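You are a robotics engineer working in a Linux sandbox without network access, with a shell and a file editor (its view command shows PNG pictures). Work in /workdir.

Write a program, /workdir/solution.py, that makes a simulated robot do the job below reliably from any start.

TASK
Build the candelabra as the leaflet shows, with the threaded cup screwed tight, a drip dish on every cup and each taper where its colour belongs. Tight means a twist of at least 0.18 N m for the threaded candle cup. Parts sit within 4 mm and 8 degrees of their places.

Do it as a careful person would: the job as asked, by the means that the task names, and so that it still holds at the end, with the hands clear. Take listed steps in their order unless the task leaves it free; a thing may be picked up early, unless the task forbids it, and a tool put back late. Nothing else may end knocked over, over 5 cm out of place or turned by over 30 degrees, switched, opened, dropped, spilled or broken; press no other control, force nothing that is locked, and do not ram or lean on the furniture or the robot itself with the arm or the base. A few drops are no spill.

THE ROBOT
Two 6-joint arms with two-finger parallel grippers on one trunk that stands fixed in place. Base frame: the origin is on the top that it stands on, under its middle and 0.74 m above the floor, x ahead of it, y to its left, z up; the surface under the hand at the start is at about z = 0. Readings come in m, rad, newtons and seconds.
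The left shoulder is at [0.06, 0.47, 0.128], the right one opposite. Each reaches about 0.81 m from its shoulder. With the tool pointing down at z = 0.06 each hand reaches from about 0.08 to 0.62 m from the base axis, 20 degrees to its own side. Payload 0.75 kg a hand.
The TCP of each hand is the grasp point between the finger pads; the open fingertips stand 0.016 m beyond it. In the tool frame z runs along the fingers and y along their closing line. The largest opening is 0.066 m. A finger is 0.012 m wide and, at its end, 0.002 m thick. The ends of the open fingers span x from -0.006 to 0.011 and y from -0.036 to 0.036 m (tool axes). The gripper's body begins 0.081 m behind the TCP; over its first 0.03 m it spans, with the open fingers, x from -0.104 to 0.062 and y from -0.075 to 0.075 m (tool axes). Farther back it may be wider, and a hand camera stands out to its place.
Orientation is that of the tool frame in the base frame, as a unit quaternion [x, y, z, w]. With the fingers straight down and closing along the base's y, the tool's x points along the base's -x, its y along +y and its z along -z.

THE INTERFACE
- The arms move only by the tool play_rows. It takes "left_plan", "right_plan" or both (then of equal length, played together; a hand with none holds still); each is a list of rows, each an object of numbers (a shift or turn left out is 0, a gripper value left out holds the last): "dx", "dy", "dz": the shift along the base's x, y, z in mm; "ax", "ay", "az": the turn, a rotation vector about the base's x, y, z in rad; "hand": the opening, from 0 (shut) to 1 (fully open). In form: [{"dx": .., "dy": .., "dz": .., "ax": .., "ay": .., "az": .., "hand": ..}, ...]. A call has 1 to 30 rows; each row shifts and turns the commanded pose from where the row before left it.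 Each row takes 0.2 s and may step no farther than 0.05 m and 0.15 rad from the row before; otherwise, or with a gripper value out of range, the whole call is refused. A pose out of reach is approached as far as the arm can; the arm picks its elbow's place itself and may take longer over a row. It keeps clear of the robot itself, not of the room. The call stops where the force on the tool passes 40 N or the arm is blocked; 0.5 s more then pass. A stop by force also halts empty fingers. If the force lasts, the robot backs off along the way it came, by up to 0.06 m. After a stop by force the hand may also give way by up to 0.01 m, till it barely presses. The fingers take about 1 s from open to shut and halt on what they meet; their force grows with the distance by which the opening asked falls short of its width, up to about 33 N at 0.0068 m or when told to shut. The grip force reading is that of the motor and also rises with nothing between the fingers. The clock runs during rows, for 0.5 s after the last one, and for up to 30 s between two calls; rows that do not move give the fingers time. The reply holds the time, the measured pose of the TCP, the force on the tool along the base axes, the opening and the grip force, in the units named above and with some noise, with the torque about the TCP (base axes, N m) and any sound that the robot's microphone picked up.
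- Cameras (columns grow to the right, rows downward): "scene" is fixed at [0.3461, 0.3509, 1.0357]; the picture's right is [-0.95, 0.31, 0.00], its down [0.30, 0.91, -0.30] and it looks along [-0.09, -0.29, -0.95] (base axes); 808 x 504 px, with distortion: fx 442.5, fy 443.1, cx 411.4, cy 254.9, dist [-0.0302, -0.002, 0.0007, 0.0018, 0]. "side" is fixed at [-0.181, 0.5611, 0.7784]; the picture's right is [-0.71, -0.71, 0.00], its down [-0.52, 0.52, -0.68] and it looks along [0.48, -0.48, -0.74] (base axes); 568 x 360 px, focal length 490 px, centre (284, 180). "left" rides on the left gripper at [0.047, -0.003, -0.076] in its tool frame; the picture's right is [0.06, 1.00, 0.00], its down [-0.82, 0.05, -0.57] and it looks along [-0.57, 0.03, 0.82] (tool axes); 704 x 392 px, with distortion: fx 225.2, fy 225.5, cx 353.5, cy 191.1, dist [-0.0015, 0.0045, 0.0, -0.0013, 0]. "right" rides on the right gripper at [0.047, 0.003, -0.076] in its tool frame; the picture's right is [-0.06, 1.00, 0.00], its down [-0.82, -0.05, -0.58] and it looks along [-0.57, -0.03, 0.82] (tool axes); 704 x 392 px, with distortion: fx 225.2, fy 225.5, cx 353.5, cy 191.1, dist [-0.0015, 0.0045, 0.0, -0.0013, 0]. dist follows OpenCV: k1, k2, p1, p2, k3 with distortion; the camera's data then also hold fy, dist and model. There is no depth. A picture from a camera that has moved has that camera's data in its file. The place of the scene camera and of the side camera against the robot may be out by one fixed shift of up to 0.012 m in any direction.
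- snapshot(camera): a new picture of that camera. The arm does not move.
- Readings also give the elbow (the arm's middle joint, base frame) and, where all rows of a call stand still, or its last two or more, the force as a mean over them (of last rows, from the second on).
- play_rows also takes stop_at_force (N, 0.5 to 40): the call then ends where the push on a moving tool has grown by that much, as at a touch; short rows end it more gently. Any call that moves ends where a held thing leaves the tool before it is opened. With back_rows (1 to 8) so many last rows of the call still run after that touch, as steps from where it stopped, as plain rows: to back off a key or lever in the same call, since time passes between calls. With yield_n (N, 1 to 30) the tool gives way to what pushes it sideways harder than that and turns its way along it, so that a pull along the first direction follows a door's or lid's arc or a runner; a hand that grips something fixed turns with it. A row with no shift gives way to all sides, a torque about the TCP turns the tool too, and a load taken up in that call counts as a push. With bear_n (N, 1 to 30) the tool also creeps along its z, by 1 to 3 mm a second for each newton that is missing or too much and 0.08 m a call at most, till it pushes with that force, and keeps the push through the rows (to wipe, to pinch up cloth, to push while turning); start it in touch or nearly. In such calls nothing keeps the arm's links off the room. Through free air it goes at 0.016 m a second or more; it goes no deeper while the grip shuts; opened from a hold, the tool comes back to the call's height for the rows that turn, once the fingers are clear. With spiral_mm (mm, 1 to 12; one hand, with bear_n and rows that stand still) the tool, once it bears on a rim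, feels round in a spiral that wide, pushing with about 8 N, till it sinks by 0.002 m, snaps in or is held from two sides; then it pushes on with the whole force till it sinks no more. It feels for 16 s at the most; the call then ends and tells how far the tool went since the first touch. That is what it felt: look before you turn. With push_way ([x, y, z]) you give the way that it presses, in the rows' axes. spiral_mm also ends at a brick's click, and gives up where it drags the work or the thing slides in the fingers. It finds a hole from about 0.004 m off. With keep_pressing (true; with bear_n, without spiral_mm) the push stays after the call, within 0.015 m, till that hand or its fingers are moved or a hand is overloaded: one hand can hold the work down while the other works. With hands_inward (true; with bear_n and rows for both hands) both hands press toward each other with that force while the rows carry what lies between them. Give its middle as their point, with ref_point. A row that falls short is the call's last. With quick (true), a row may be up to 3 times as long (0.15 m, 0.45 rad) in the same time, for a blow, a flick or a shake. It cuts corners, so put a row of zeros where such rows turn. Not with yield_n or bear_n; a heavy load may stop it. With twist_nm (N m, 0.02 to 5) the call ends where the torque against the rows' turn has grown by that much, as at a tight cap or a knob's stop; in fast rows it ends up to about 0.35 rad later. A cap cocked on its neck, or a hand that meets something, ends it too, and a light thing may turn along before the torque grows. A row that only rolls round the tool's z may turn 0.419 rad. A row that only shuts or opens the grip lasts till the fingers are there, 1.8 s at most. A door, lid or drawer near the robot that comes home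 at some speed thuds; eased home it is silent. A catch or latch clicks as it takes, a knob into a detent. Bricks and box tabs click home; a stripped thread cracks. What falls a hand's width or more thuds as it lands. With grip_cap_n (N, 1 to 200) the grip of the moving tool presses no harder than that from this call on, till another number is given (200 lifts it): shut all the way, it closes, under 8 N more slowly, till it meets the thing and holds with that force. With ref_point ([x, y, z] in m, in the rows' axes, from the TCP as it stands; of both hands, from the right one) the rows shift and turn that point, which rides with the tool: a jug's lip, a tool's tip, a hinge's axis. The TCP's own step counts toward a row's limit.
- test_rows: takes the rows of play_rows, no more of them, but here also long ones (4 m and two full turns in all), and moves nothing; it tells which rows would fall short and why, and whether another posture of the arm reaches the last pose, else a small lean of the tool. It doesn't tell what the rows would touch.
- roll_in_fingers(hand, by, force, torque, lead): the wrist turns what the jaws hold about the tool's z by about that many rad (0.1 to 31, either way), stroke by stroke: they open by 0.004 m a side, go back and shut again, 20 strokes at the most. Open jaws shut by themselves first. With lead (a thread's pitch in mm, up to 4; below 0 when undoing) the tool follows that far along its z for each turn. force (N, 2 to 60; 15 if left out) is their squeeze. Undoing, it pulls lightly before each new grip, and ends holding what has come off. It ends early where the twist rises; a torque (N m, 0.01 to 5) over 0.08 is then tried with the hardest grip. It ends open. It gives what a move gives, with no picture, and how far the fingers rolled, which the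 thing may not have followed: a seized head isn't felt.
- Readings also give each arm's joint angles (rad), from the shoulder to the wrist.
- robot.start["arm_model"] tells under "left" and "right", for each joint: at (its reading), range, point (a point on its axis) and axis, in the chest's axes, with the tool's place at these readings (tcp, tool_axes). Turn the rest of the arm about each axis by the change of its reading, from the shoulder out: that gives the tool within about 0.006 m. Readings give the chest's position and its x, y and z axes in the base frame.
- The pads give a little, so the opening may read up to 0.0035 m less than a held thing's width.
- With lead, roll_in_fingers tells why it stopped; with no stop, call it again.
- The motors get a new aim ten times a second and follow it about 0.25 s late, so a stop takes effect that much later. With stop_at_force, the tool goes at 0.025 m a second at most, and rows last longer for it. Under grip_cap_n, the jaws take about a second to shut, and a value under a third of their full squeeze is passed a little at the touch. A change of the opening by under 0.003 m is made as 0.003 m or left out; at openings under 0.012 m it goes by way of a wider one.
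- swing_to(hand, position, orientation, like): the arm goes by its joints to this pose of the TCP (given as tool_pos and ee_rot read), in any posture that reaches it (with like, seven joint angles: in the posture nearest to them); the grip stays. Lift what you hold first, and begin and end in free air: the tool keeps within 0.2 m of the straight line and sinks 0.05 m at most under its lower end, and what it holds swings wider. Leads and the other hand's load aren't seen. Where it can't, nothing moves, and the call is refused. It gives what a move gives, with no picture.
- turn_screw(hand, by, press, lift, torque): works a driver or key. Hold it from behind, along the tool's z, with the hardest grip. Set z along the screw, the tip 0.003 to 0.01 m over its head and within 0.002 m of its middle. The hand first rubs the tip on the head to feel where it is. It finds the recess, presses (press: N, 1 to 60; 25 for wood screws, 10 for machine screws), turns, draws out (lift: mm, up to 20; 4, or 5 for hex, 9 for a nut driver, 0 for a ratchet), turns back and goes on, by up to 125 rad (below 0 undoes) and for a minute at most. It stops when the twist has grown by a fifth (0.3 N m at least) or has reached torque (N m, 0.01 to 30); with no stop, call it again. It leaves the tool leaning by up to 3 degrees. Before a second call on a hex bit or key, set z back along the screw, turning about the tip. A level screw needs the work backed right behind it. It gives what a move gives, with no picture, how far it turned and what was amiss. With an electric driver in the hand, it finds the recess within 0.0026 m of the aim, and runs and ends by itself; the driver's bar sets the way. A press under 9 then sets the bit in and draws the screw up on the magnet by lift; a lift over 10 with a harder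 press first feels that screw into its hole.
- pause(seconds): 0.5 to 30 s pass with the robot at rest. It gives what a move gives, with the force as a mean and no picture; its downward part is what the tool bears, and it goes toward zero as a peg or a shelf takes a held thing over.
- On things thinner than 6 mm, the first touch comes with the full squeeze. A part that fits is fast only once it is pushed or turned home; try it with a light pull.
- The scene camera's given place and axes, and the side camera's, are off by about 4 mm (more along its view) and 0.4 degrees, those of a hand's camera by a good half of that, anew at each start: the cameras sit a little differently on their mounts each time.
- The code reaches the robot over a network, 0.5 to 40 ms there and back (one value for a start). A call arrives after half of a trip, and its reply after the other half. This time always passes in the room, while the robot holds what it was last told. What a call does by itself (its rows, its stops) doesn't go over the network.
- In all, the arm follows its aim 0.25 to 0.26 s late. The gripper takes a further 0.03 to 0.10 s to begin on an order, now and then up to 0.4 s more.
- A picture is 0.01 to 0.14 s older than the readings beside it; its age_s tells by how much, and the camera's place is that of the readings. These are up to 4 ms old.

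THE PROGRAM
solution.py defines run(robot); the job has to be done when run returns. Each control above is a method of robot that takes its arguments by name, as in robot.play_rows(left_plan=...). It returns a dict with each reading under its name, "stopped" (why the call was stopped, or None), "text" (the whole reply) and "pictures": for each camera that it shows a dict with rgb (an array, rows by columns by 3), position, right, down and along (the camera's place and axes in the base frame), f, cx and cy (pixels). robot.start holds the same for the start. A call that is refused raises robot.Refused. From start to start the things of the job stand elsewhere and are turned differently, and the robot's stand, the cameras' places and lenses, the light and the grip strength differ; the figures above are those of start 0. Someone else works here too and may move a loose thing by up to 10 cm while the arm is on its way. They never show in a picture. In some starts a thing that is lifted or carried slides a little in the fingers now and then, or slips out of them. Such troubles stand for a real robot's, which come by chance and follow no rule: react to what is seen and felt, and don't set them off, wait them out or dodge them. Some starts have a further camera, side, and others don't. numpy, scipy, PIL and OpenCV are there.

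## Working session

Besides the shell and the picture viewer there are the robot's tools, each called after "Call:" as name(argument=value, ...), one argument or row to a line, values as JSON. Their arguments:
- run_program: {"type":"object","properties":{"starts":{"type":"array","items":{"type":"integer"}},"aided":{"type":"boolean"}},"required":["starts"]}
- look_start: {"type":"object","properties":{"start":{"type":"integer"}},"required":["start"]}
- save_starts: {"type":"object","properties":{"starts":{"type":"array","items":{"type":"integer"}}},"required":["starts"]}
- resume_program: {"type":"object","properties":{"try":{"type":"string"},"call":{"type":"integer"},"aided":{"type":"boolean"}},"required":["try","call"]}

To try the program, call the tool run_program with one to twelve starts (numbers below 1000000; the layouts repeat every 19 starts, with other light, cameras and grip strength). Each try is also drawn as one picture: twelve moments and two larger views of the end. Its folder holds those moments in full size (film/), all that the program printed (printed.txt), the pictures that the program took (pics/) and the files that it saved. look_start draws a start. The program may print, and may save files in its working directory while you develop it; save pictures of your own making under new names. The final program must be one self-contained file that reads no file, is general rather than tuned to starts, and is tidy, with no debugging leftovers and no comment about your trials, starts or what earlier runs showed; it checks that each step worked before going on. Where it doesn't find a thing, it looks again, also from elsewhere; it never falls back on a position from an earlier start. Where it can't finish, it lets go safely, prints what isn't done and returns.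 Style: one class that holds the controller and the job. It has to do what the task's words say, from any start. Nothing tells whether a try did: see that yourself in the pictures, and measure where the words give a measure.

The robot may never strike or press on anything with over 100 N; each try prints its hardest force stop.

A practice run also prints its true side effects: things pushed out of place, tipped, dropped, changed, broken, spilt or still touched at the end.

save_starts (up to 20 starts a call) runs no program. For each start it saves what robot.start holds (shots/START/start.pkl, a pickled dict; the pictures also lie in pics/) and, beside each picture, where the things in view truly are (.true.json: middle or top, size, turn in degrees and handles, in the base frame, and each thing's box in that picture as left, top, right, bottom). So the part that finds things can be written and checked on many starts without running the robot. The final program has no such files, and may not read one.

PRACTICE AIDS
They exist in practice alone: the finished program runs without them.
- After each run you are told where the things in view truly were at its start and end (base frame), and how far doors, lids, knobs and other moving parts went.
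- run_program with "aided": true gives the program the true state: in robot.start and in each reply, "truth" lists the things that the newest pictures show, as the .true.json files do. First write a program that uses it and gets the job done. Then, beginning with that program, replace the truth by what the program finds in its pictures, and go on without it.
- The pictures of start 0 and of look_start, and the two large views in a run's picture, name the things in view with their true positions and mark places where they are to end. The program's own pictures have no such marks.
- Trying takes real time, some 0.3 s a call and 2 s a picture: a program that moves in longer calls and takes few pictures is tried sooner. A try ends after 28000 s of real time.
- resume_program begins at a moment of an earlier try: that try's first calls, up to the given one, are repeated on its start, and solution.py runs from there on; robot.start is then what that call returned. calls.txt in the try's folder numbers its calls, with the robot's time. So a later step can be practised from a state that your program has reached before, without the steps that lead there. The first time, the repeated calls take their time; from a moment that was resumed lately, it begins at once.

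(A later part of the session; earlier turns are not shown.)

View /workdir/v/sc0.png

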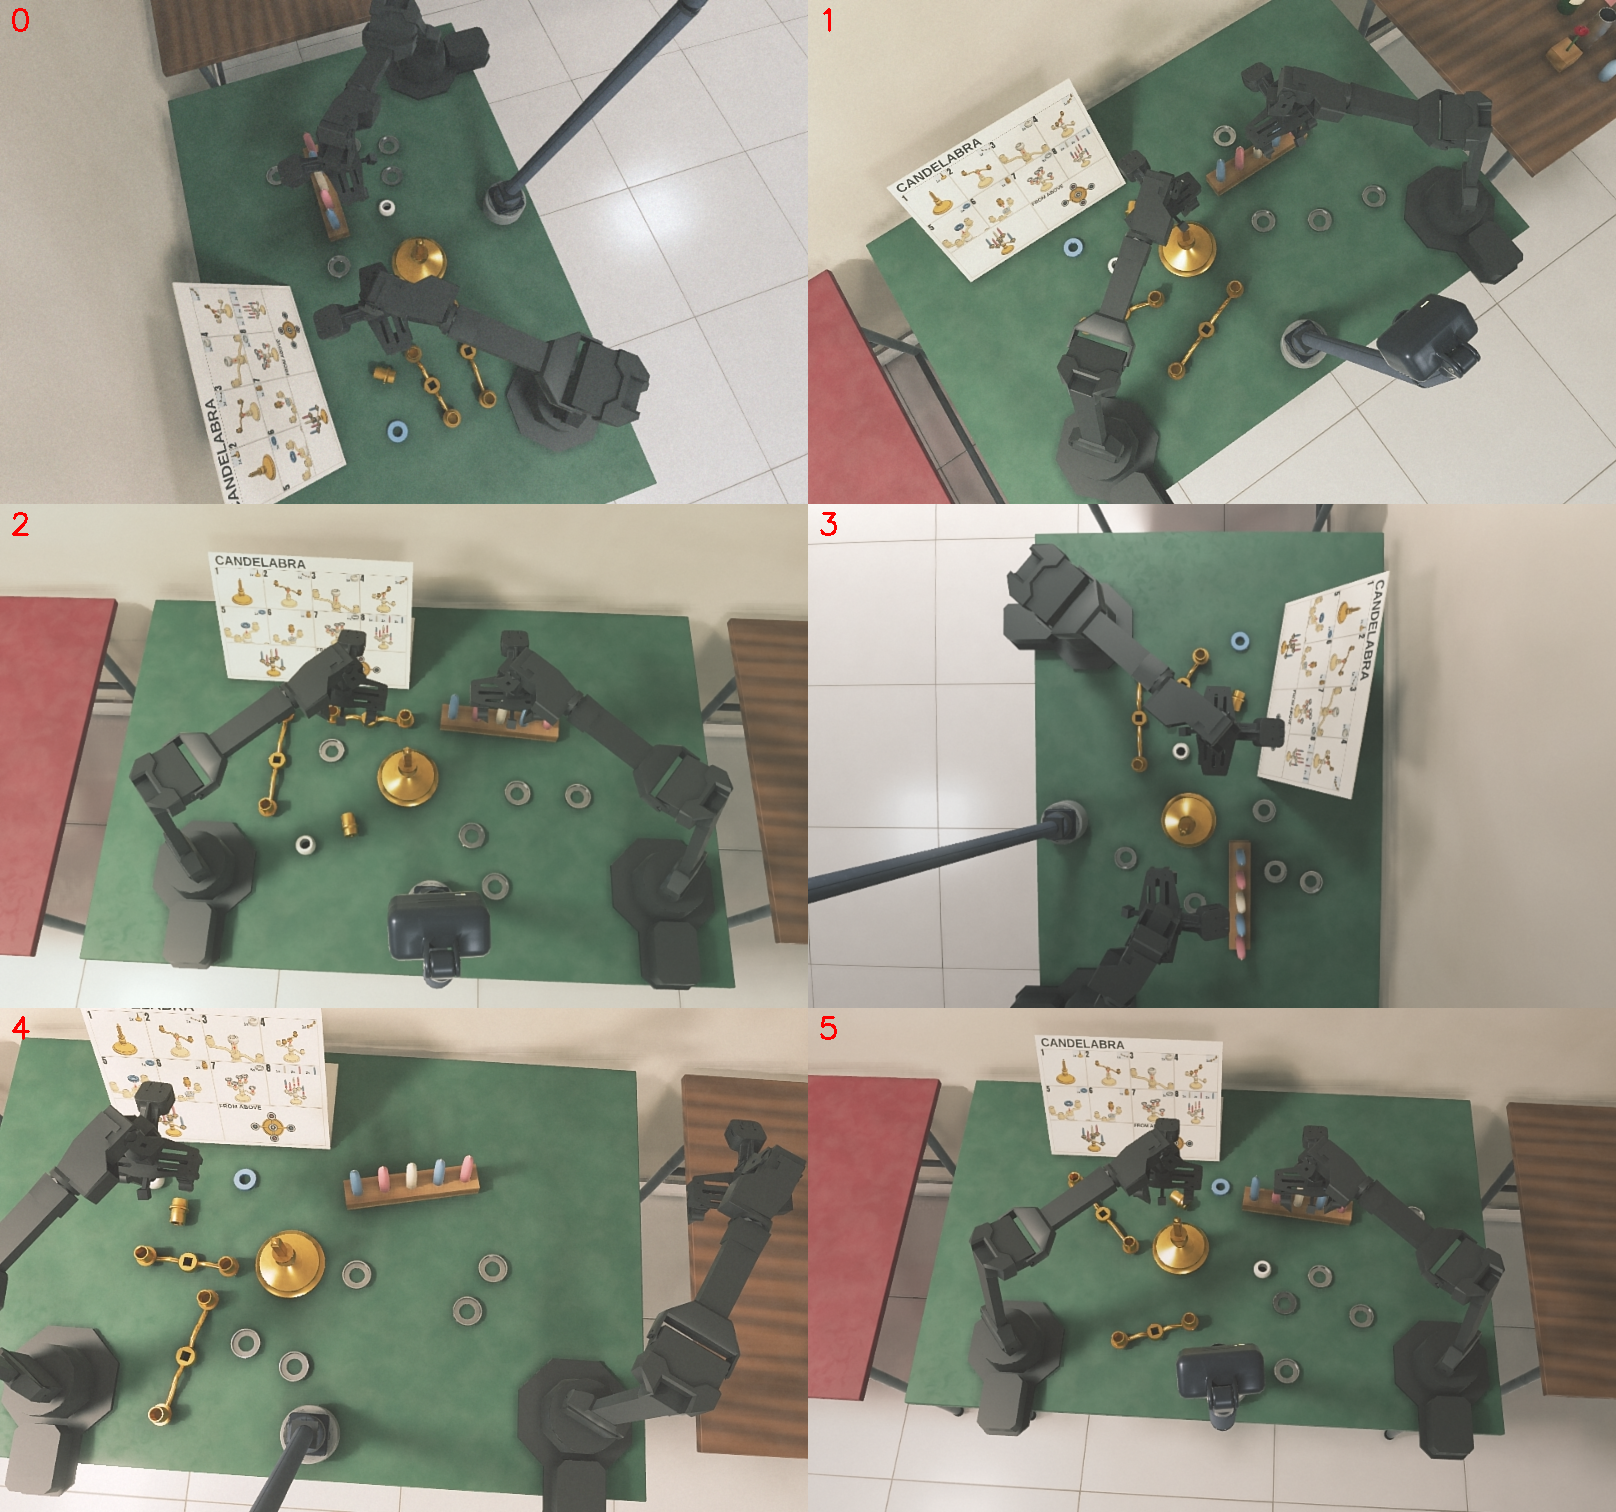

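View /workdir/v/sc1.png

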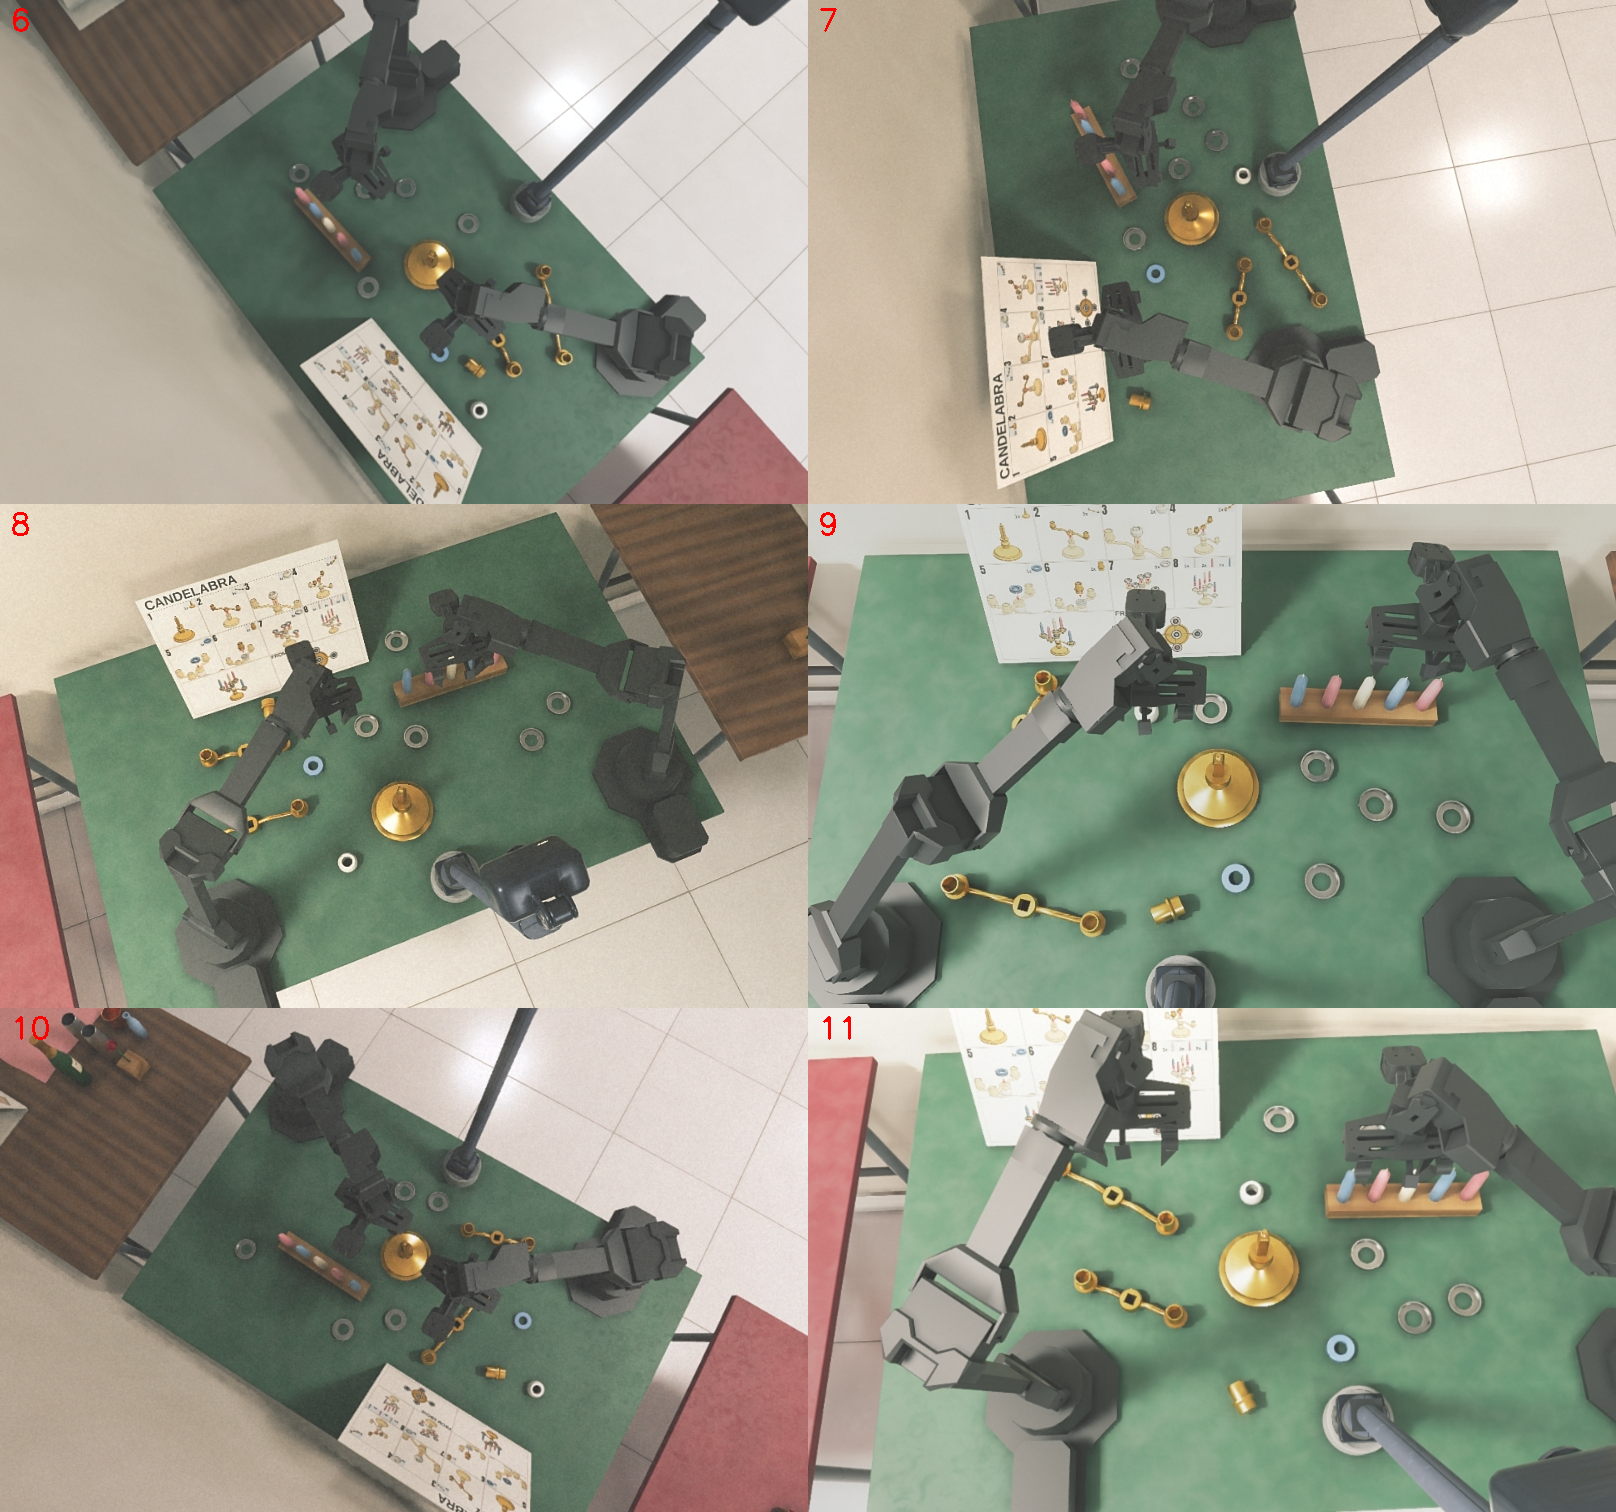

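View /workdir/v/sc2.png

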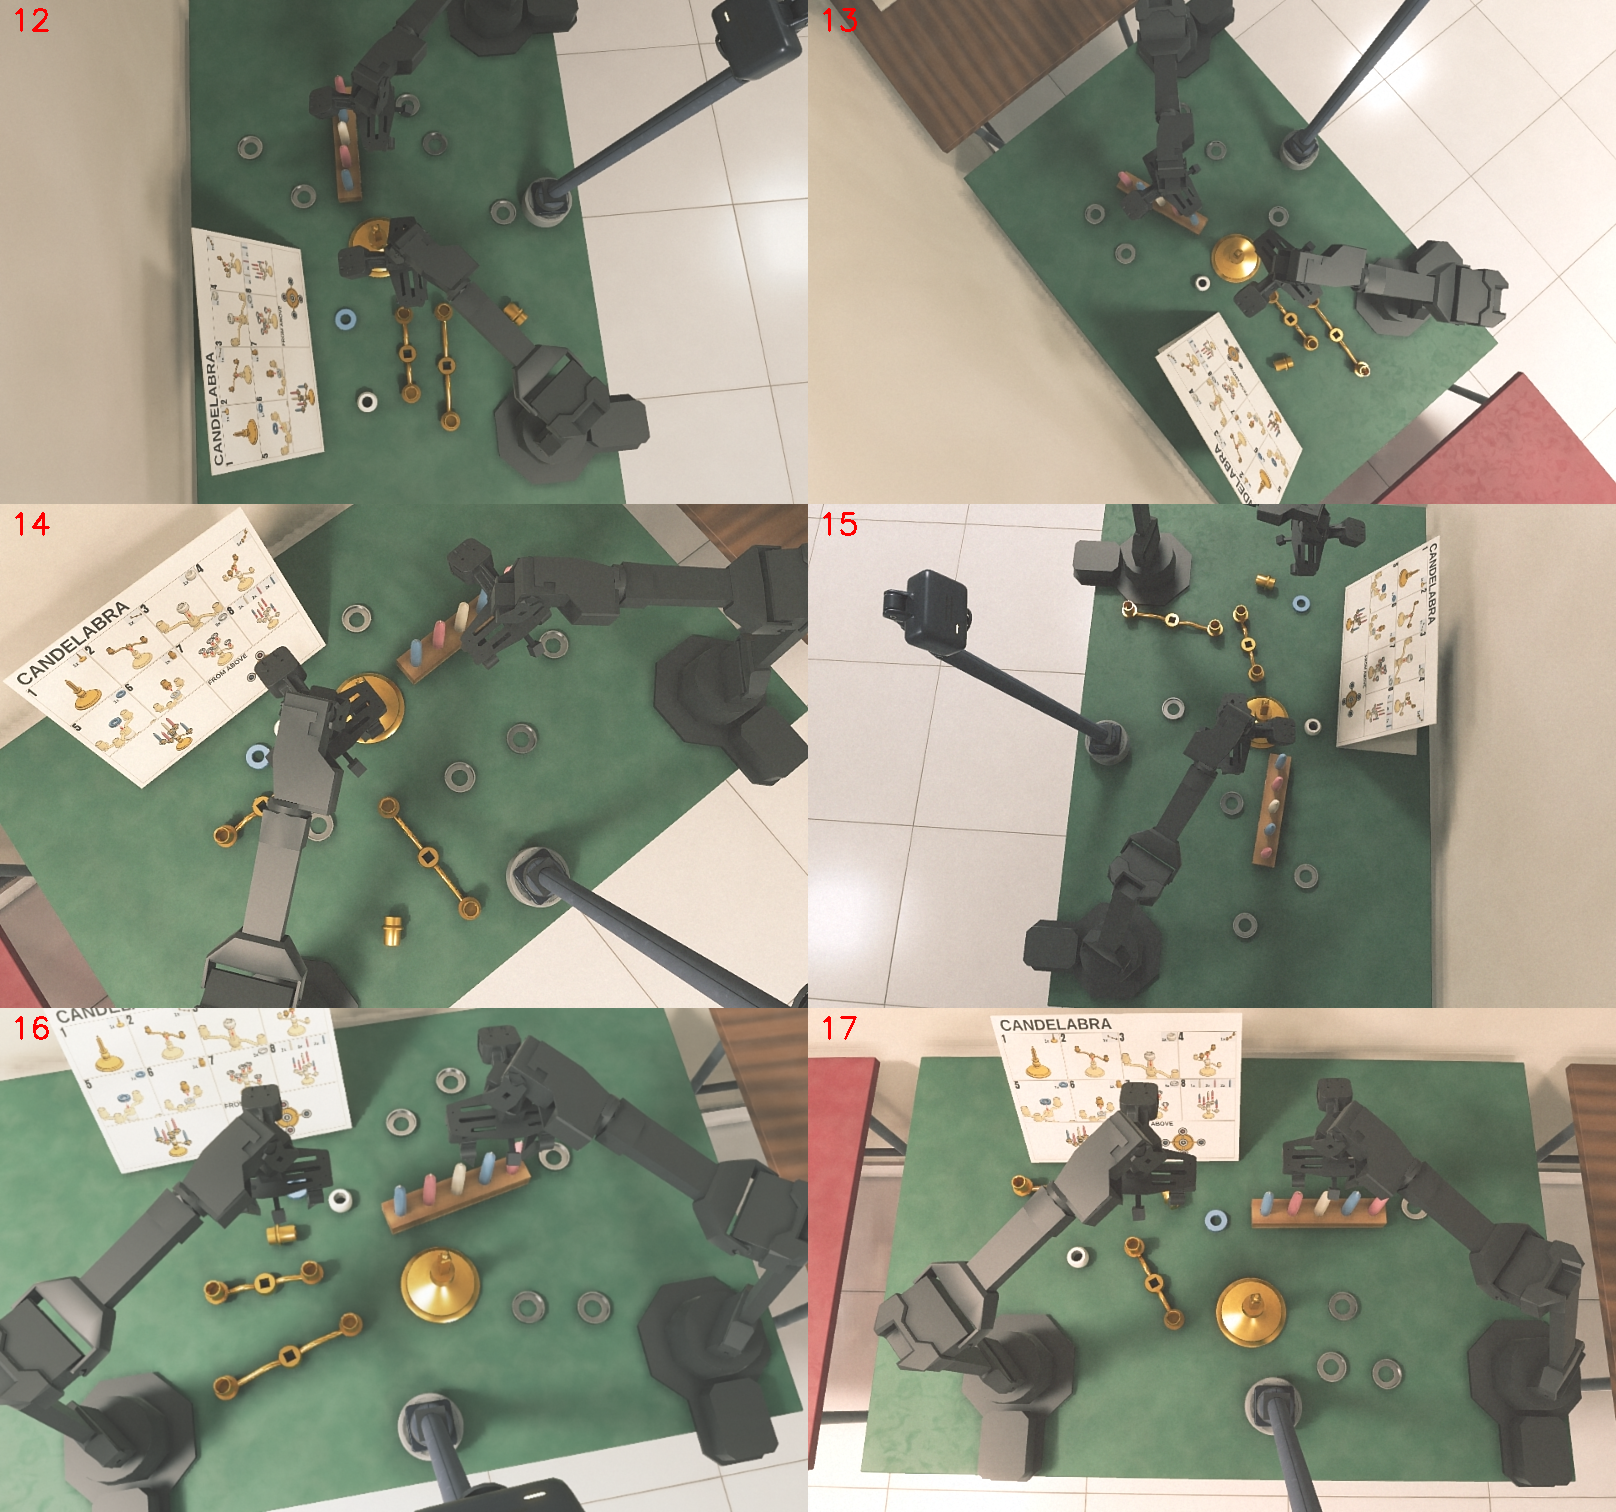

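```bash
cd /workdir && cat > truth.py <<'E'
import json,glob,pickle,numpy as np
def truth(s):
    out=[]
    for f in sorted(glob.glob(f'/workdir/shots/{s}/pics/*.true.json')):
        for t in json.load(open(f))['things']:
            if not any(o['name']==t['name'] and np.allclose(o['centre'],t['centre'],atol=.003) for o in out): out.append(t)
    return sorted(out,key=lambda t:t['name'])
if __name__=='__main__':
  for s in range(19):
    d=pickle.load(open(f'shots/{s}/start.pkl','rb'))
    print(s,list(d['pictures']),d['left_tool_pos'],d['right_tool_pos'],d['arm_model']['left']['point'][1],d['arm_model']['right']['point'][1],d['chest position'],d['pictures']['scene']['position'],d['pictures']['scene']['f'],d['pictures']['left']['f'],d['pictures']['left']['rgb'].shape)
    print('   ','; '.join(f"{t['name'].replace('candelabra ','').replace('china ','').replace('drip ','').replace('threaded candle ','')} {t['centre'][0]},{t['centre'][1]} {t['yaw']:.0f}"+(f" t{t['tilt']}" if t['tilt'] else '') for t in truth(s) if 'taper' not in t['name'] or 'cream' in t['name']))
E
python3 truth.py
```

```text
0 ['scene', 'right', 'left', 'side'] [0.3565, 0.2198, 0.2308] [0.3484, -0.0631, 0.2283] [0.06, 0.47, 0.0] [0.06, -0.47, 0.0] [-0.0, -0.0, 0.1278] [0.3461 0.3509 1.0357] 442.5 225.2 (392, 704, 3)
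    foot 0.247,0.074 178; bead 0.28,-0.084 81; collar 0.414,0.423 61; cream taper 0.413,-0.174 1; dish 0.221,-0.255 -142; dish 0.523,-0.263 21; dish 0.318,-0.284 135; dish 0.434,0.024 142; dish 0.24,-0.166 106; long arm 0.21,0.311 92; short arm 0.311,0.356 103; cup 0.404,0.301 146 t90
1 ['scene', 'right', 'left', 'side'] [0.3338, 0.119, 0.2299] [0.3235, -0.1449, 0.2763] [0.06, 0.47, 0.0] [0.06, -0.47, 0.0] [0.0001, 0.0001, 0.1282] [-0.0867  0.2802  1.4536] 665.4 225.2 (392, 704, 3)
    foot 0.329,0.085 166; bead 0.384,0.24 70; collar 0.481,0.3 172; cream taper 0.42,-0.175 0; dish 0.21,-0.204 17; dish 0.512,-0.146 61; dish 0.185,-0.343 174; dish 0.468,0.029 -63; dish 0.283,-0.095 112; long arm 0.148,0.156 -70; short arm 0.285,0.288 -103; cup 0.47,0.141 139 t90
2 ['scene', 'right', 'left', 'side'] [0.3133, 0.1656, 0.231] [0.3287, -0.1317, 0.2304] [0.06, 0.47, 0.0] [0.06, -0.47, 0.0] [0.0001, 0.0, 0.128] [-0.2109  0.0301  1.3569] 665.4 225.2 (392, 704, 3)
    foot 0.279,0.058 9; bead 0.118,0.264 -80; collar 0.321,0.477 -28; cream taper 0.411,-0.139 -4; dish 0.333,0.229 40; dish 0.049,-0.13 162; dish 0.251,-0.178 -34; dish 0.249,-0.307 11; dish 0.153,-0.081 87; long arm 0.303,0.345 -4; short arm 0.411,0.15 -92; cup 0.163,0.175 -165 t90
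3 ['scene', 'right', 'left', 'side'] [0.3635, 0.2073, 0.2311] [0.2752, -0.0927, 0.2763] [0.06, 0.47, 0.0] [0.06, -0.47, 0.0] [-0.0001, -0.0, 0.128] [0.3793 0.1841 1.0646] 436.8 225.2 (392, 704, 3)
    foot 0.297,0.002 3; bead 0.28,0.169 37; collar 0.421,0.433 78; cream taper 0.42,-0.175 0; dish 0.48,0.027 74; dish 0.312,-0.201 -159; dish 0.594,-0.148 -112; dish 0.143,-0.089 -4; dish 0.508,-0.122 144; long arm 0.179,0.248 90; short arm 0.285,0.327 58; cup 0.412,0.289 72 t90
4 ['scene', 'right', 'left', 'side'] [0.3778, 0.2398, 0.2306] [0.3796, -0.6439, 0.2134] [0.06, 0.47, 0.0] [0.06, -0.47, 0.0] [0.0001, -0.0002, 0.1281] [ 0.0139 -0.1691  1.2347] 665.4 225.2 (392, 704, 3)
    foot 0.31,0.072 -87; bead 0.463,0.358 -12; collar 0.474,0.179 -142; cream taper 0.476,-0.149 11; dish 0.296,-0.057 -166; dish 0.154,0.137 90; dish 0.117,0.044 44; dish 0.24,-0.268 -113; dish 0.325,-0.313 27; long arm 0.122,0.243 165; short arm 0.299,0.264 -94; cup 0.395,0.295 0 t90
5 ['scene', 'right', 'left', 'side'] [0.3266, 0.1377, 0.2302] [0.3216, -0.1479, 0.2304] [0.06, 0.47, 0.0] [0.06, -0.47, 0.0] [0.0, -0.0001, 0.1279] [-0.2964 -0.0121  1.448 ] 665.4 225.2 (392, 704, 3)
    foot 0.312,0.121 85; bead 0.266,-0.072 -129; collar 0.477,0.035 -153; cream taper 0.43,-0.15 -6; dish 0.032,-0.132 -20; dish 0.188,-0.125 172; dish 0.166,-0.298 -159; dish 0.419,-0.427 169; dish 0.256,-0.205 -72; long arm 0.386,0.312 -137; short arm 0.105,0.162 -72; cup 0.431,0.13 -123 t90
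6 ['scene', 'right', 'left', 'side'] [0.3442, 0.0845, 0.2289] [0.3306, -0.2563, 0.2314] [0.06, 0.47, 0.0] [0.06, -0.47, 0.0] [0.0, 0.0001, 0.128] [0.4607 0.0444 1.0893] 419.0 225.2 (392, 704, 3)
    foot 0.314,-0.048 111; bead 0.457,0.31 95; collar 0.441,0.143 114; cream taper 0.453,-0.28 3; dish 0.312,-0.315 -106; dish 0.162,-0.063 113; dish 0.424,-0.468 160; dish 0.227,-0.249 -62; dish 0.475,-0.102 -177; long arm 0.157,0.255 60; short arm 0.307,0.213 -104; cup 0.396,0.227 99 t90
7 ['scene', 'right', 'left', 'side'] [0.3589, 0.3044, 0.2843] [0.2892, -0.0169, 0.2285] [0.06, 0.47, 0.0] [0.06, -0.47, 0.0] [0.0, -0.0, 0.128] [0.2065 0.2965 1.1358] 471.6 225.2 (392, 704, 3)
    foot 0.229,0.065 91; bead 0.086,-0.015 13; collar 0.337,0.184 -133; cream taper 0.414,-0.124 18; dish 0.133,-0.116 -58; dish 0.174,-0.215 128; dish 0.236,-0.062 152; dish 0.313,-0.345 -179; dish 0.374,0.091 -139; long arm 0.013,0.217 -65; short arm 0.15,0.278 -109; cup 0.419,0.47 153 t90
8 ['scene', 'right', 'left', 'side'] [0.3248, 0.1414, 0.2311] [0.3314, -0.126, 0.2301] [0.06, 0.47, 0.0] [0.06, -0.47, 0.0] [0.0001, 0.0, 0.1281] [-0.1736  0.1546  1.3796] 665.4 225.2 (392, 704, 3)
    foot 0.174,0.049 -42; bead 0.11,0.196 170; collar 0.339,0.196 -172; cream taper 0.423,-0.163 -1; dish 0.561,-0.083 45; dish 0.22,-0.276 -127; dish 0.279,-0.369 -48; dish 0.32,-0.039 -102; dish 0.384,0.055 -11; long arm 0.26,0.363 -93; short arm 0.421,0.324 -99; cup 0.496,0.246 -8 t90
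9 ['scene', 'right', 'left', 'side'] [0.3523, 0.0384, 0.2288] [0.415, -0.3073, 0.2305] [0.06, 0.47, 0.0] [0.06, -0.47, 0.0] [-0.0001, -0.0001, 0.128] [ 0.0065 -0.0545  1.0351] 665.4 225.2 (392, 704, 3)
    foot 0.312,-0.057 85; bead 0.443,0.061 -31; collar 0.165,-0.083 -9; cream taper 0.446,-0.291 -2; dish 0.28,-0.31 -173; dish 0.159,-0.216 90; dish 0.345,-0.219 -126; dish 0.258,-0.432 -172; dish 0.448,-0.046 82; long arm 0.125,0.24 -105; short arm 0.419,0.267 -26; cup 0.116,0.022 -66 t90
10 ['scene', 'right', 'left', 'side'] [0.3248, 0.1424, 0.2566] [0.2809, -0.0719, 0.2659] [0.06, 0.47, 0.0] [0.06, -0.47, 0.0] [-0.0, -0.0, 0.128] [0.4603 0.1148 1.146 ] 438.5 225.2 (392, 704, 3)
    foot 0.282,-0.007 -20; bead 0.407,0.449 153; collar 0.273,0.34 166; cream taper 0.416,-0.173 -2; dish 0.53,-0.045 118; dish 0.112,-0.007 -27; dish 0.132,-0.099 119; dish 0.439,0.058 36; dish 0.485,-0.381 -173; long arm 0.369,0.199 -11; short arm 0.119,0.177 107; cup 0.424,0.34 112 t90
11 ['scene', 'right', 'left', 'side'] [0.2943, 0.2974, 0.3407] [0.2892, -0.0284, 0.2645] [0.06, 0.47, 0.0] [0.06, -0.47, 0.0] [-0.0001, -0.0001, 0.1281] [-0.1013  0.1988  1.055 ] 665.4 225.2 (392, 704, 3)
    foot 0.255,0.134 -179; bead 0.391,0.139 -43; collar 0.115,0.012 0; cream taper 0.364,-0.116 -1; dish 0.186,-0.198 101; dish 0.272,-0.048 -174; dish 0.159,-0.112 4; dish 0.536,0.082 106; dish 0.495,-0.085 -164; long arm 0.394,0.378 58; short arm 0.207,0.347 -114; cup 0.042,0.174 -154 t90
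12 ['scene', 'right', 'left', 'side'] [0.3105, 0.1717, 0.2311] [0.3386, -0.104, 0.2295] [0.06, 0.47, 0.0] [0.06, -0.47, 0.0] [-0.0002, 0.0, 0.1281] [0.328  0.4089 1.3896] 665.4 225.2 (392, 704, 3)
    foot 0.366,0.061 13; bead 0.416,0.382 119; collar 0.449,0.21 -178; cream taper 0.42,-0.175 0; dish 0.093,0.011 78; dish 0.521,-0.065 108; dish 0.224,-0.161 119; dish 0.276,-0.259 -84; dish 0.633,-0.189 132; long arm 0.249,0.325 -92; short arm 0.327,0.294 -90; cup 0.097,0.232 130 t90
13 ['scene', 'right', 'left', 'side'] [0.2918, 0.2017, 0.3027] [0.3459, -0.0768, 0.2286] [0.06, 0.47, 0.0] [0.06, -0.47, 0.0] [-0.0002, 0.0001, 0.1278] [0.4226 0.1603 1.1384] 419.5 225.2 (392, 704, 3)
    foot 0.322,0.117 -80; bead 0.435,0.112 -2; collar 0.18,0.27 -71; cream taper 0.381,-0.125 20; dish 0.159,0.104 -14; dish 0.172,-0.147 -154; dish 0.542,-0.223 -59; dish 0.544,-0.084 61; dish 0.176,-0.296 -17; long arm 0.248,0.443 86; short arm 0.315,0.335 -90; cup 0.405,0.411 157 t90
14 ['scene', 'right', 'left', 'side'] [0.3228, 0.1468, 0.2829] [0.3209, -0.1492, 0.2306] [0.06, 0.47, 0.0] [0.06, -0.47, 0.0] [-0.0002, -0.0, 0.1279] [0.1335 0.1643 1.0626] 608.0 225.2 (392, 704, 3)
    foot 0.417,0.049 -92; bead 0.474,0.19 -61; collar 0.464,0.259 10; cream taper 0.431,-0.172 2; dish 0.299,0.246 166; dish 0.202,-0.135 126; dish 0.304,-0.296 -29; dish 0.215,-0.004 30; dish 0.567,-0.037 -89; long arm 0.138,0.127 1; short arm 0.384,0.302 -87; cup 0.079,0.249 -40 t90
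15 ['scene', 'right', 'left', 'side'] [0.4174, 0.3864, 0.2309] [0.2873, -0.041, 0.2507] [0.06, 0.47, 0.0] [0.06, -0.47, 0.0] [-0.0002, -0.0, 0.1279] [ 0.2787 -0.3388  1.4418] 624.3 225.2 (392, 704, 3)
    foot 0.362,0.079 -90; bead 0.485,0.072 -152; collar 0.448,0.394 86; cream taper 0.396,-0.135 -6; dish 0.302,-0.123 13; dish 0.236,0.02 157; dish 0.148,0.098 87; dish 0.481,-0.28 79; dish 0.348,-0.398 -135; long arm 0.127,0.325 170; short arm 0.32,0.272 -73; cup 0.354,0.443 -17 t90
16 ['scene', 'right', 'left', 'side'] [0.3172, 0.1578, 0.2302] [0.3225, -0.1467, 0.2763] [0.06, 0.47, 0.0] [0.06, -0.47, 0.0] [-0.0001, -0.0001, 0.128] [-0.068   0.0493  1.0801] 662.5 225.2 (392, 704, 3)
    foot 0.228,-0.06 -170; bead 0.405,0.084 160; collar 0.447,0.157 122; cream taper 0.382,-0.116 12; dish 0.539,-0.046 -89; dish 0.61,-0.152 169; dish 0.143,-0.303 -93; dish 0.425,-0.304 -9; dish 0.163,-0.196 -73; long arm 0.149,0.203 -72; short arm 0.277,0.229 92; cup 0.357,0.191 89 t90
17 ['scene', 'right', 'left', 'side'] [0.288, 0.2072, 0.314] [0.3473, -0.0686, 0.2291] [0.06, 0.47, 0.0] [0.06, -0.47, 0.0] [-0.0001, 0.0001, 0.1281] [-0.0038  0.0891  1.0911] 583.1 225.2 (392, 704, 3)
    foot 0.172,0.038 -174; bead 0.274,0.372 -156; collar 0.352,0.106 109; cream taper 0.367,-0.093 1; dish 0.059,-0.212 -144; dish 0.071,-0.111 8; dish 0.49,-0.185 80; dish 0.185,-0.136 -30; dish 0.386,-0.287 -26; long arm 0.418,0.381 -88; short arm 0.224,0.223 30; cup 0.398,0.196 -146 t90
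18 ['scene', 'right', 'left', 'side'] [0.3587, 0.2158, 0.2302] [0.3301, -0.1277, 0.2299] [0.06, 0.47, 0.0] [0.06, -0.47, 0.0] [0.0001, 0.0, 0.1281] [0.0385 0.0807 1.084 ] 665.4 225.2 (392, 704, 3)
    foot 0.268,-0.042 0; bead 0.179,0.088 -139; collar 0.404,0.284 65; cream taper 0.404,-0.045 -8; dish 0.171,-0.181 -120; dish 0.21,-0.379 20; dish 0.164,-0.276 -98; dish 0.563,-0.117 -160; dish 0.406,-0.289 -157; long arm 0.246,0.279 -96; short arm 0.315,0.285 -90; cup 0.125,0.214 102 t90
```

Call:
look_start(
  start=9,
)

```text
time_s: 0.0
left_tool_pos: [0.3523, 0.0384, 0.2288]
left_ee_rot: [0.001, 1.0, 0.006, -0.004]
left_wrist_force: [0.4, -1.0, 1.6]
left_ft_torque: [0.05, 0.01, 0.0]
left_finger_gap: 0.066
left_gripper_force: 0.1
left_joint angles: [0.976, 0.782, 0.0, 0.344, 0.002, 2.032, 0.974]
left_elbow: [0.2021, 0.26, 0.2989]
right_tool_pos: [0.415, -0.3073, 0.2305]
right_ee_rot: [-0.001, 1.0, -0.004, -0.005]
right_wrist_force: [1.1, -0.8, 0.4]
right_ft_torque: [0.02, 0.01, 0.03]
right_finger_gap: 0.066
right_gripper_force: 0.0
right_joint angles: [0.431, 0.113, 0.0, 1.421, -0.003, 1.62, 0.429]
right_elbow: [0.145, -0.431, 0.419]
chest position: [-0.0001, -0.0001, 0.128]
chest axes: [[1.0, 0.0, 0.0], [0.0, 1.0, 0.0], [0.0, 0.0, 1.0]]
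pictures: runs/002_start9/pics/000_scene.png, runs/002_start9/pics/000_right.png, runs/002_start9/pics/000_left.png, runs/002_start9/pics/000_side.png
```

```bash
cd /workdir && python3 -c "
import cv2, numpy as np
a=cv2.imread('shots/9/pics/000_scene.png')[0:170,140:450]
b=cv2.imread('shots/14/pics/000_scene.png')[0:290,0:330]
a=cv2.resize(a,None,fx=4,fy=4,interpolation=cv2.INTER_CUBIC)
b=cv2.resize(b,None,fx=3.75,fy=3.75,interpolation=cv2.INTER_CUBIC)
cv2.imwrite('v/a.png',a);cv2.imwrite('v/b.png',b)
"
```

```text
(no output)
```

View /workdir/v/a.png

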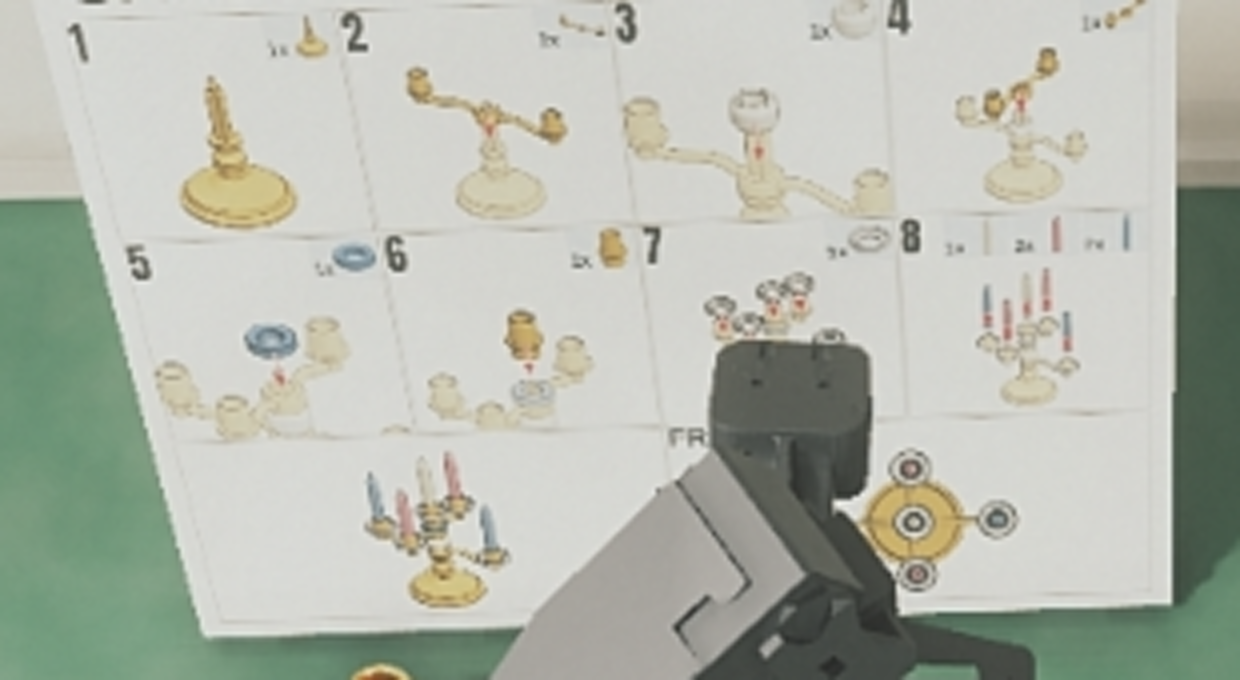

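View /workdir/v/b.png

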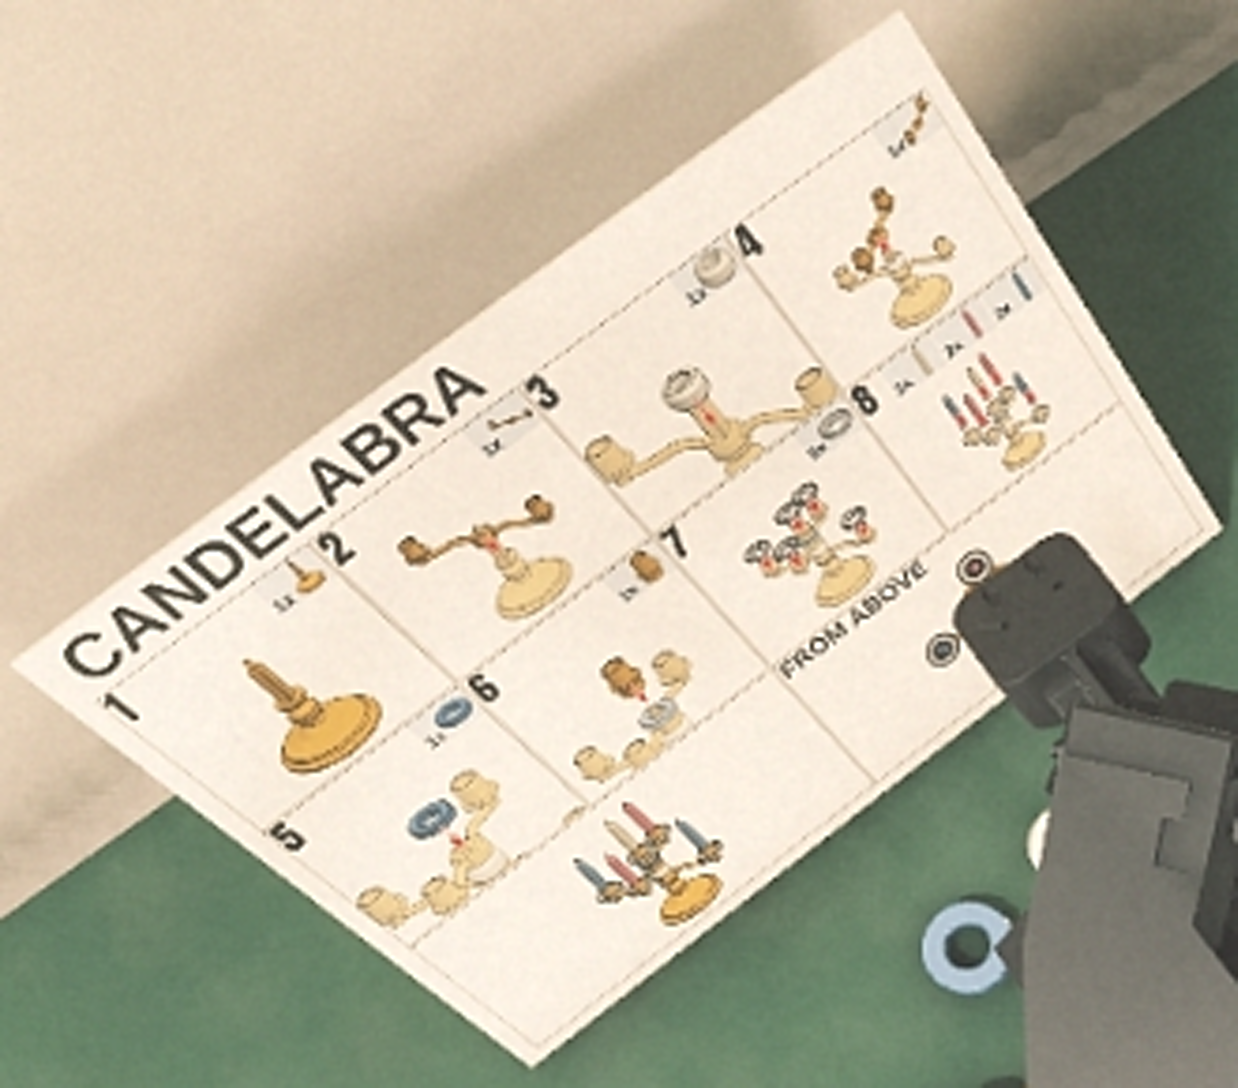

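View /workdir/runs/002_start9/pics/000_scene.png

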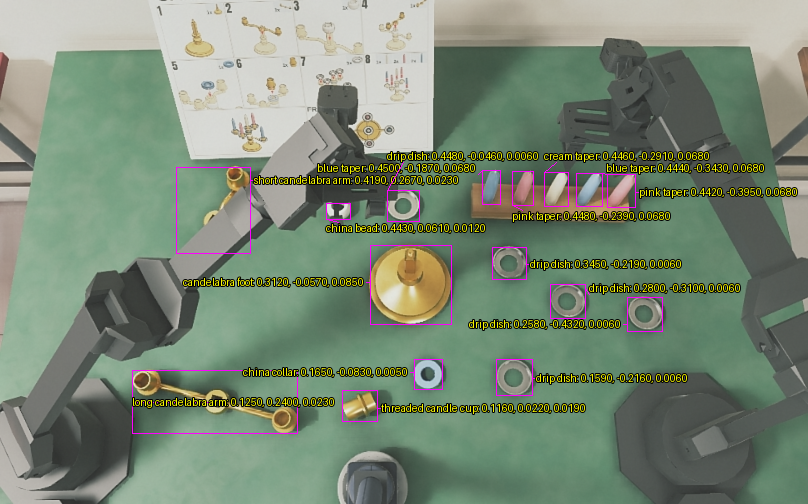

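```bash
cd /workdir && cat > solution.py <<'E'
import numpy as np, time, pickle
from scipy.spatial.transform import Rotation as Rot
DOWN = np.array([[-1,0,0],[0,1,0],[0,0,-1.]])
def run(robot):
    st = {'r': robot.start}
    log=[]
    def pose(h):
        r=st['r']; return np.array(r[h+'_tool_pos']), Rot.from_quat(r[h+'_ee_rot'])
    def move(h,p,R,hand=None):
        p0,R0=pose(h)
        d=np.array(p)-p0; w=(Rot.from_matrix(R)*R0.inv()).as_rotvec()
        n=int(max(np.ceil(np.linalg.norm(d)/0.03),np.ceil(np.linalg.norm(w)/0.12),1))
        row=dict(zip(['dx','dy','dz','ax','ay','az'],map(float,[*(d*1000/n),*(w/n)])))
        if hand is not None: row['hand']=hand
        t=time.time()
        st['r']=robot.play_rows(**{h+'_plan':[row]*n})
        p1,R1=pose(h)
        print('move',h,np.round(p,4),'err',np.round((p1-p)*1000,1),np.round(np.degrees((R1*Rot.from_matrix(R).inv()).as_rotvec()),2),st['r']['stopped'],list(st['r'].get('pictures',{})),st['r'][h+'_wrist_force'],round(time.time()-t,2))
    def snap(c):
        t=time.time()
        r=robot.snapshot(camera=c); print('snap',round(time.time()-t,2),r['time_s'])
        log.append(r); return r
    print(robot.start.get('truth'))
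    print([x for x in dir(robot)])
    move('right',[0.25,-0.45,0.3],DOWN)
    print(st['r']['text']); print(st['r'].keys())
    move('right',[0.25,-0.45,0.3],DOWN)
    move('right',[0.25,-0.45,0.3],DOWN)
    r=snap('scene'); print(r['text']); print(r.keys())
    # leaflet
    move('left',[0.40,0.3,0.22],Rot.from_euler('y',-35,degrees=True).as_matrix()@DOWN); snap('left')
    for p in ([0.247,0.074,0.26],[0.247,0.074,0.21],[0.21,0.074,0.21],[0.21,0.311,0.21],[0.21,0.311,0.10],[0.21,0.311,0.06],[0.311,0.356,0.08],[0.404,0.301,0.08],[0.414,0.423,0.05],[0.414,0.423,0.15]):
        move('left',p,DOWN); move('left',p,DOWN); snap('left')
    move('left',[0.3,0.45,0.3],DOWN)
    for p in ([0.24,-0.166,0.2],[0.24,-0.166,0.05],[0.28,-0.084,0.06],[0.28,-0.174,0.2],[0.41,-0.174,0.17]):
        move('right',p,DOWN); move('right',p,DOWN); snap('right')
    move('right',[0.3,-0.174,0.25],DOWN)
    R=Rot.from_euler('z',90,degrees=True).as_matrix()@Rot.from_euler('y',-55,degrees=True).as_matrix()@DOWN
    move('right',[0.25,-0.1,0.25],R)
    move('right',[0.25,-0.03,0.13],R);snap('right')
    move('right',[0.25,-0.0,0.13],R);snap('right')
    move('right',[0.25,-0.1,0.25],R)
    pickle.dump(log,open('log.pkl','wb'))
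E
```

```text
(no output)
```

Call:
run_program(
  starts=[0],
  aided=true,
)

```text
start 0: the program crashed; ended at 5 s after 4 calls; force stops 0; side effects: none; picture: runs/003_start0/film.png
truly, at the start (base frame, m): candelabra foot middle [0.247, 0.074, 0.085], turned 178.0 degrees; long candelabra arm middle [0.21, 0.311, 0.023], turned 92.0 degrees; china bead middle [0.28, -0.084, 0.012], turned 81.0 degrees; short candelabra arm middle [0.311, 0.356, 0.023], turned 103.0 degrees; china collar middle [0.414, 0.423, 0.005], turned 61.0 degrees; drip dish middle [0.221, -0.255, 0.006], turned -142.0 degrees; blue taper middle [0.412, -0.07, 0.068], turned 1.0 degrees; drip dish middle [0.523, -0.263, 0.006], turned 21.0 degrees; blue taper middle [0.414, -0.226, 0.068], turned 1.0 degrees; drip dish middle [0.318, -0.284, 0.006], turned 135.0 degrees; pink taper middle [0.414, -0.278, 0.068], turned 1.0 degrees; drip dish middle [0.434, 0.024, 0.006], turned 142.0 degrees; pink taper middle [0.413, -0.122, 0.068], turned 1.0 degrees; drip dish middle [0.24, -0.166, 0.006], turned 106.0 degrees; cream taper middle [0.413, -0.174, 0.068], turned 1.0 degrees; threaded candle cup middle [0.404, 0.301, 0.019], turned 146.0 degrees
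truly, at the end (base frame, m): candelabra foot middle [0.247, 0.074, 0.085], turned 178.0 degrees; long candelabra arm middle [0.21, 0.311, 0.023], turned 92.0 degrees; china bead middle [0.28, -0.084, 0.012], turned 81.0 degrees; short candelabra arm middle [0.311, 0.356, 0.023], turned 103.0 degrees; china collar middle [0.414, 0.423, 0.005], turned 61.0 degrees; drip dish middle [0.221, -0.255, 0.006], turned -142.0 degrees; blue taper middle [0.412, -0.07, 0.068], turned 1.0 degrees; drip dish middle [0.523, -0.263, 0.006], turned 21.0 degrees; blue taper middle [0.414, -0.226, 0.068], turned 1.0 degrees; drip dish middle [0.318, -0.284, 0.006], turned 135.0 degrees; pink taper middle [0.414, -0.278, 0.068], turned 1.0 degrees; drip dish middle [0.434, 0.024, 0.006], turned 142.0 degrees; pink taper middle [0.413, -0.122, 0.068], turned 1.0 degrees; drip dish middle [0.24, -0.166, 0.006], turned 106.0 degrees; cream taper middle [0.413, -0.174, 0.068], turned 1.0 degrees; threaded candle cup middle [0.404, 0.301, 0.019], turned 146.0 degrees
'__dir__', '__doc__', '__eq__', '__firstlineno__', '__format__', '__ge__', '__getattr__', '__getattribute__', '__getstate__', '__gt__', '__hash__', '__init__', '__init_subclass__', '__le__', '__lt__', '__module__', '__ne__', '__new__', '__reduce__', '__reduce_ex__', '__repr__', '__setattr__', '__sizeof__', '__static_attributes__', '__str__', '__subclasshook__', '__weakref__', '_answer', '_n', 'start']
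move right [ 0.25 -0.45  0.3 ] err [ 0.9 -0.8  7.8] [ 1.03 -0.34  0.  ] None [] [4.7, 0.7, 3.5] 3.91
time_s: 3.5
left_tool_pos: [0.3565, 0.2198, 0.2309]
left_ee_rot: [0.0, 1.0, 0.003, -0.003]
left_wrist_force: [-0.5, 0.1, 1.0]
left_ft_torque: [0.03, 0.0, 0.0]
left_finger_gap: 0.0659
left_gripper_force: 0.0
left_joint angles: [0.702, 0.103, 0.0, 1.433, 0.0, 1.616, 0.7]
left_elbow: [0.1289, 0.4119, 0.42]
right_tool_pos: [0.2509, -0.4508, 0.3078]
right_ee_rot: [0.0, 1.0, 0.009, 0.003]
right_wrist_force: [4.7, 0.7, 3.5]
right_ft_torque: [-0.01, -0.16, -0.02]
right_finger_gap: 0.0659
right_gripper_force: 0.1
right_joint angles: [0.082, -0.515, 0.0, 1.784, 0.017, 1.866, 0.087]
right_elbow: [-0.0351, -0.4781, 0.4192]
right joints allow a turn about the tool's z of: [2.967, -3.142]
chest position: [-0.0, -0.0, 0.1278]
chest axes: [[1.0, 0.0, 0.0], [0.0, 1.0, 0.0], [0.0, 0.0, 1.0]]
dict_keys(['stopped', 'text', 'time_s', 'left_tool_pos', 'left_ee_rot', 'left_wrist_force', 'left_ft_torque', 'left_finger_gap', 'left_gripper_force', 'left_joint angles', 'left_elbow', 'right_tool_pos', 'right_ee_rot', 'right_wrist_force', 'right_ft_torque', 'right_finger_gap', 'right_gripper_force', 'right_joint angles', 'right_elbow', "right joints allow a turn about the tool's z of", 'chest position', 'chest axes', 'truth', 'pictures'])
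move right [ 0.25 -0.45  0.3 ] err [-0.2 -1.5  0.8] [0.34 0.46 0.  ] None [] [4.4, 0.8, 4.7] 0.95
move right [ 0.25 -0.45  0.3 ] err [ 0.3  1.2 -1.2] [-0.23  0.23  0.  ] None [] [4.6, -0.3, 5.0] 0.87
Traceback (most recent call last):
  File "solution.py", line 29, in run
    r=snap('scene'); print(r['text']); print(r.keys())
  File "solution.py", line 21, in snap
    r=robot.snapshot(camera=c); print('snap',round(time.time()-t,2),r['time_s'])
                                                                    ~^^^^^^^^^^
KeyError: 'time_s'
```

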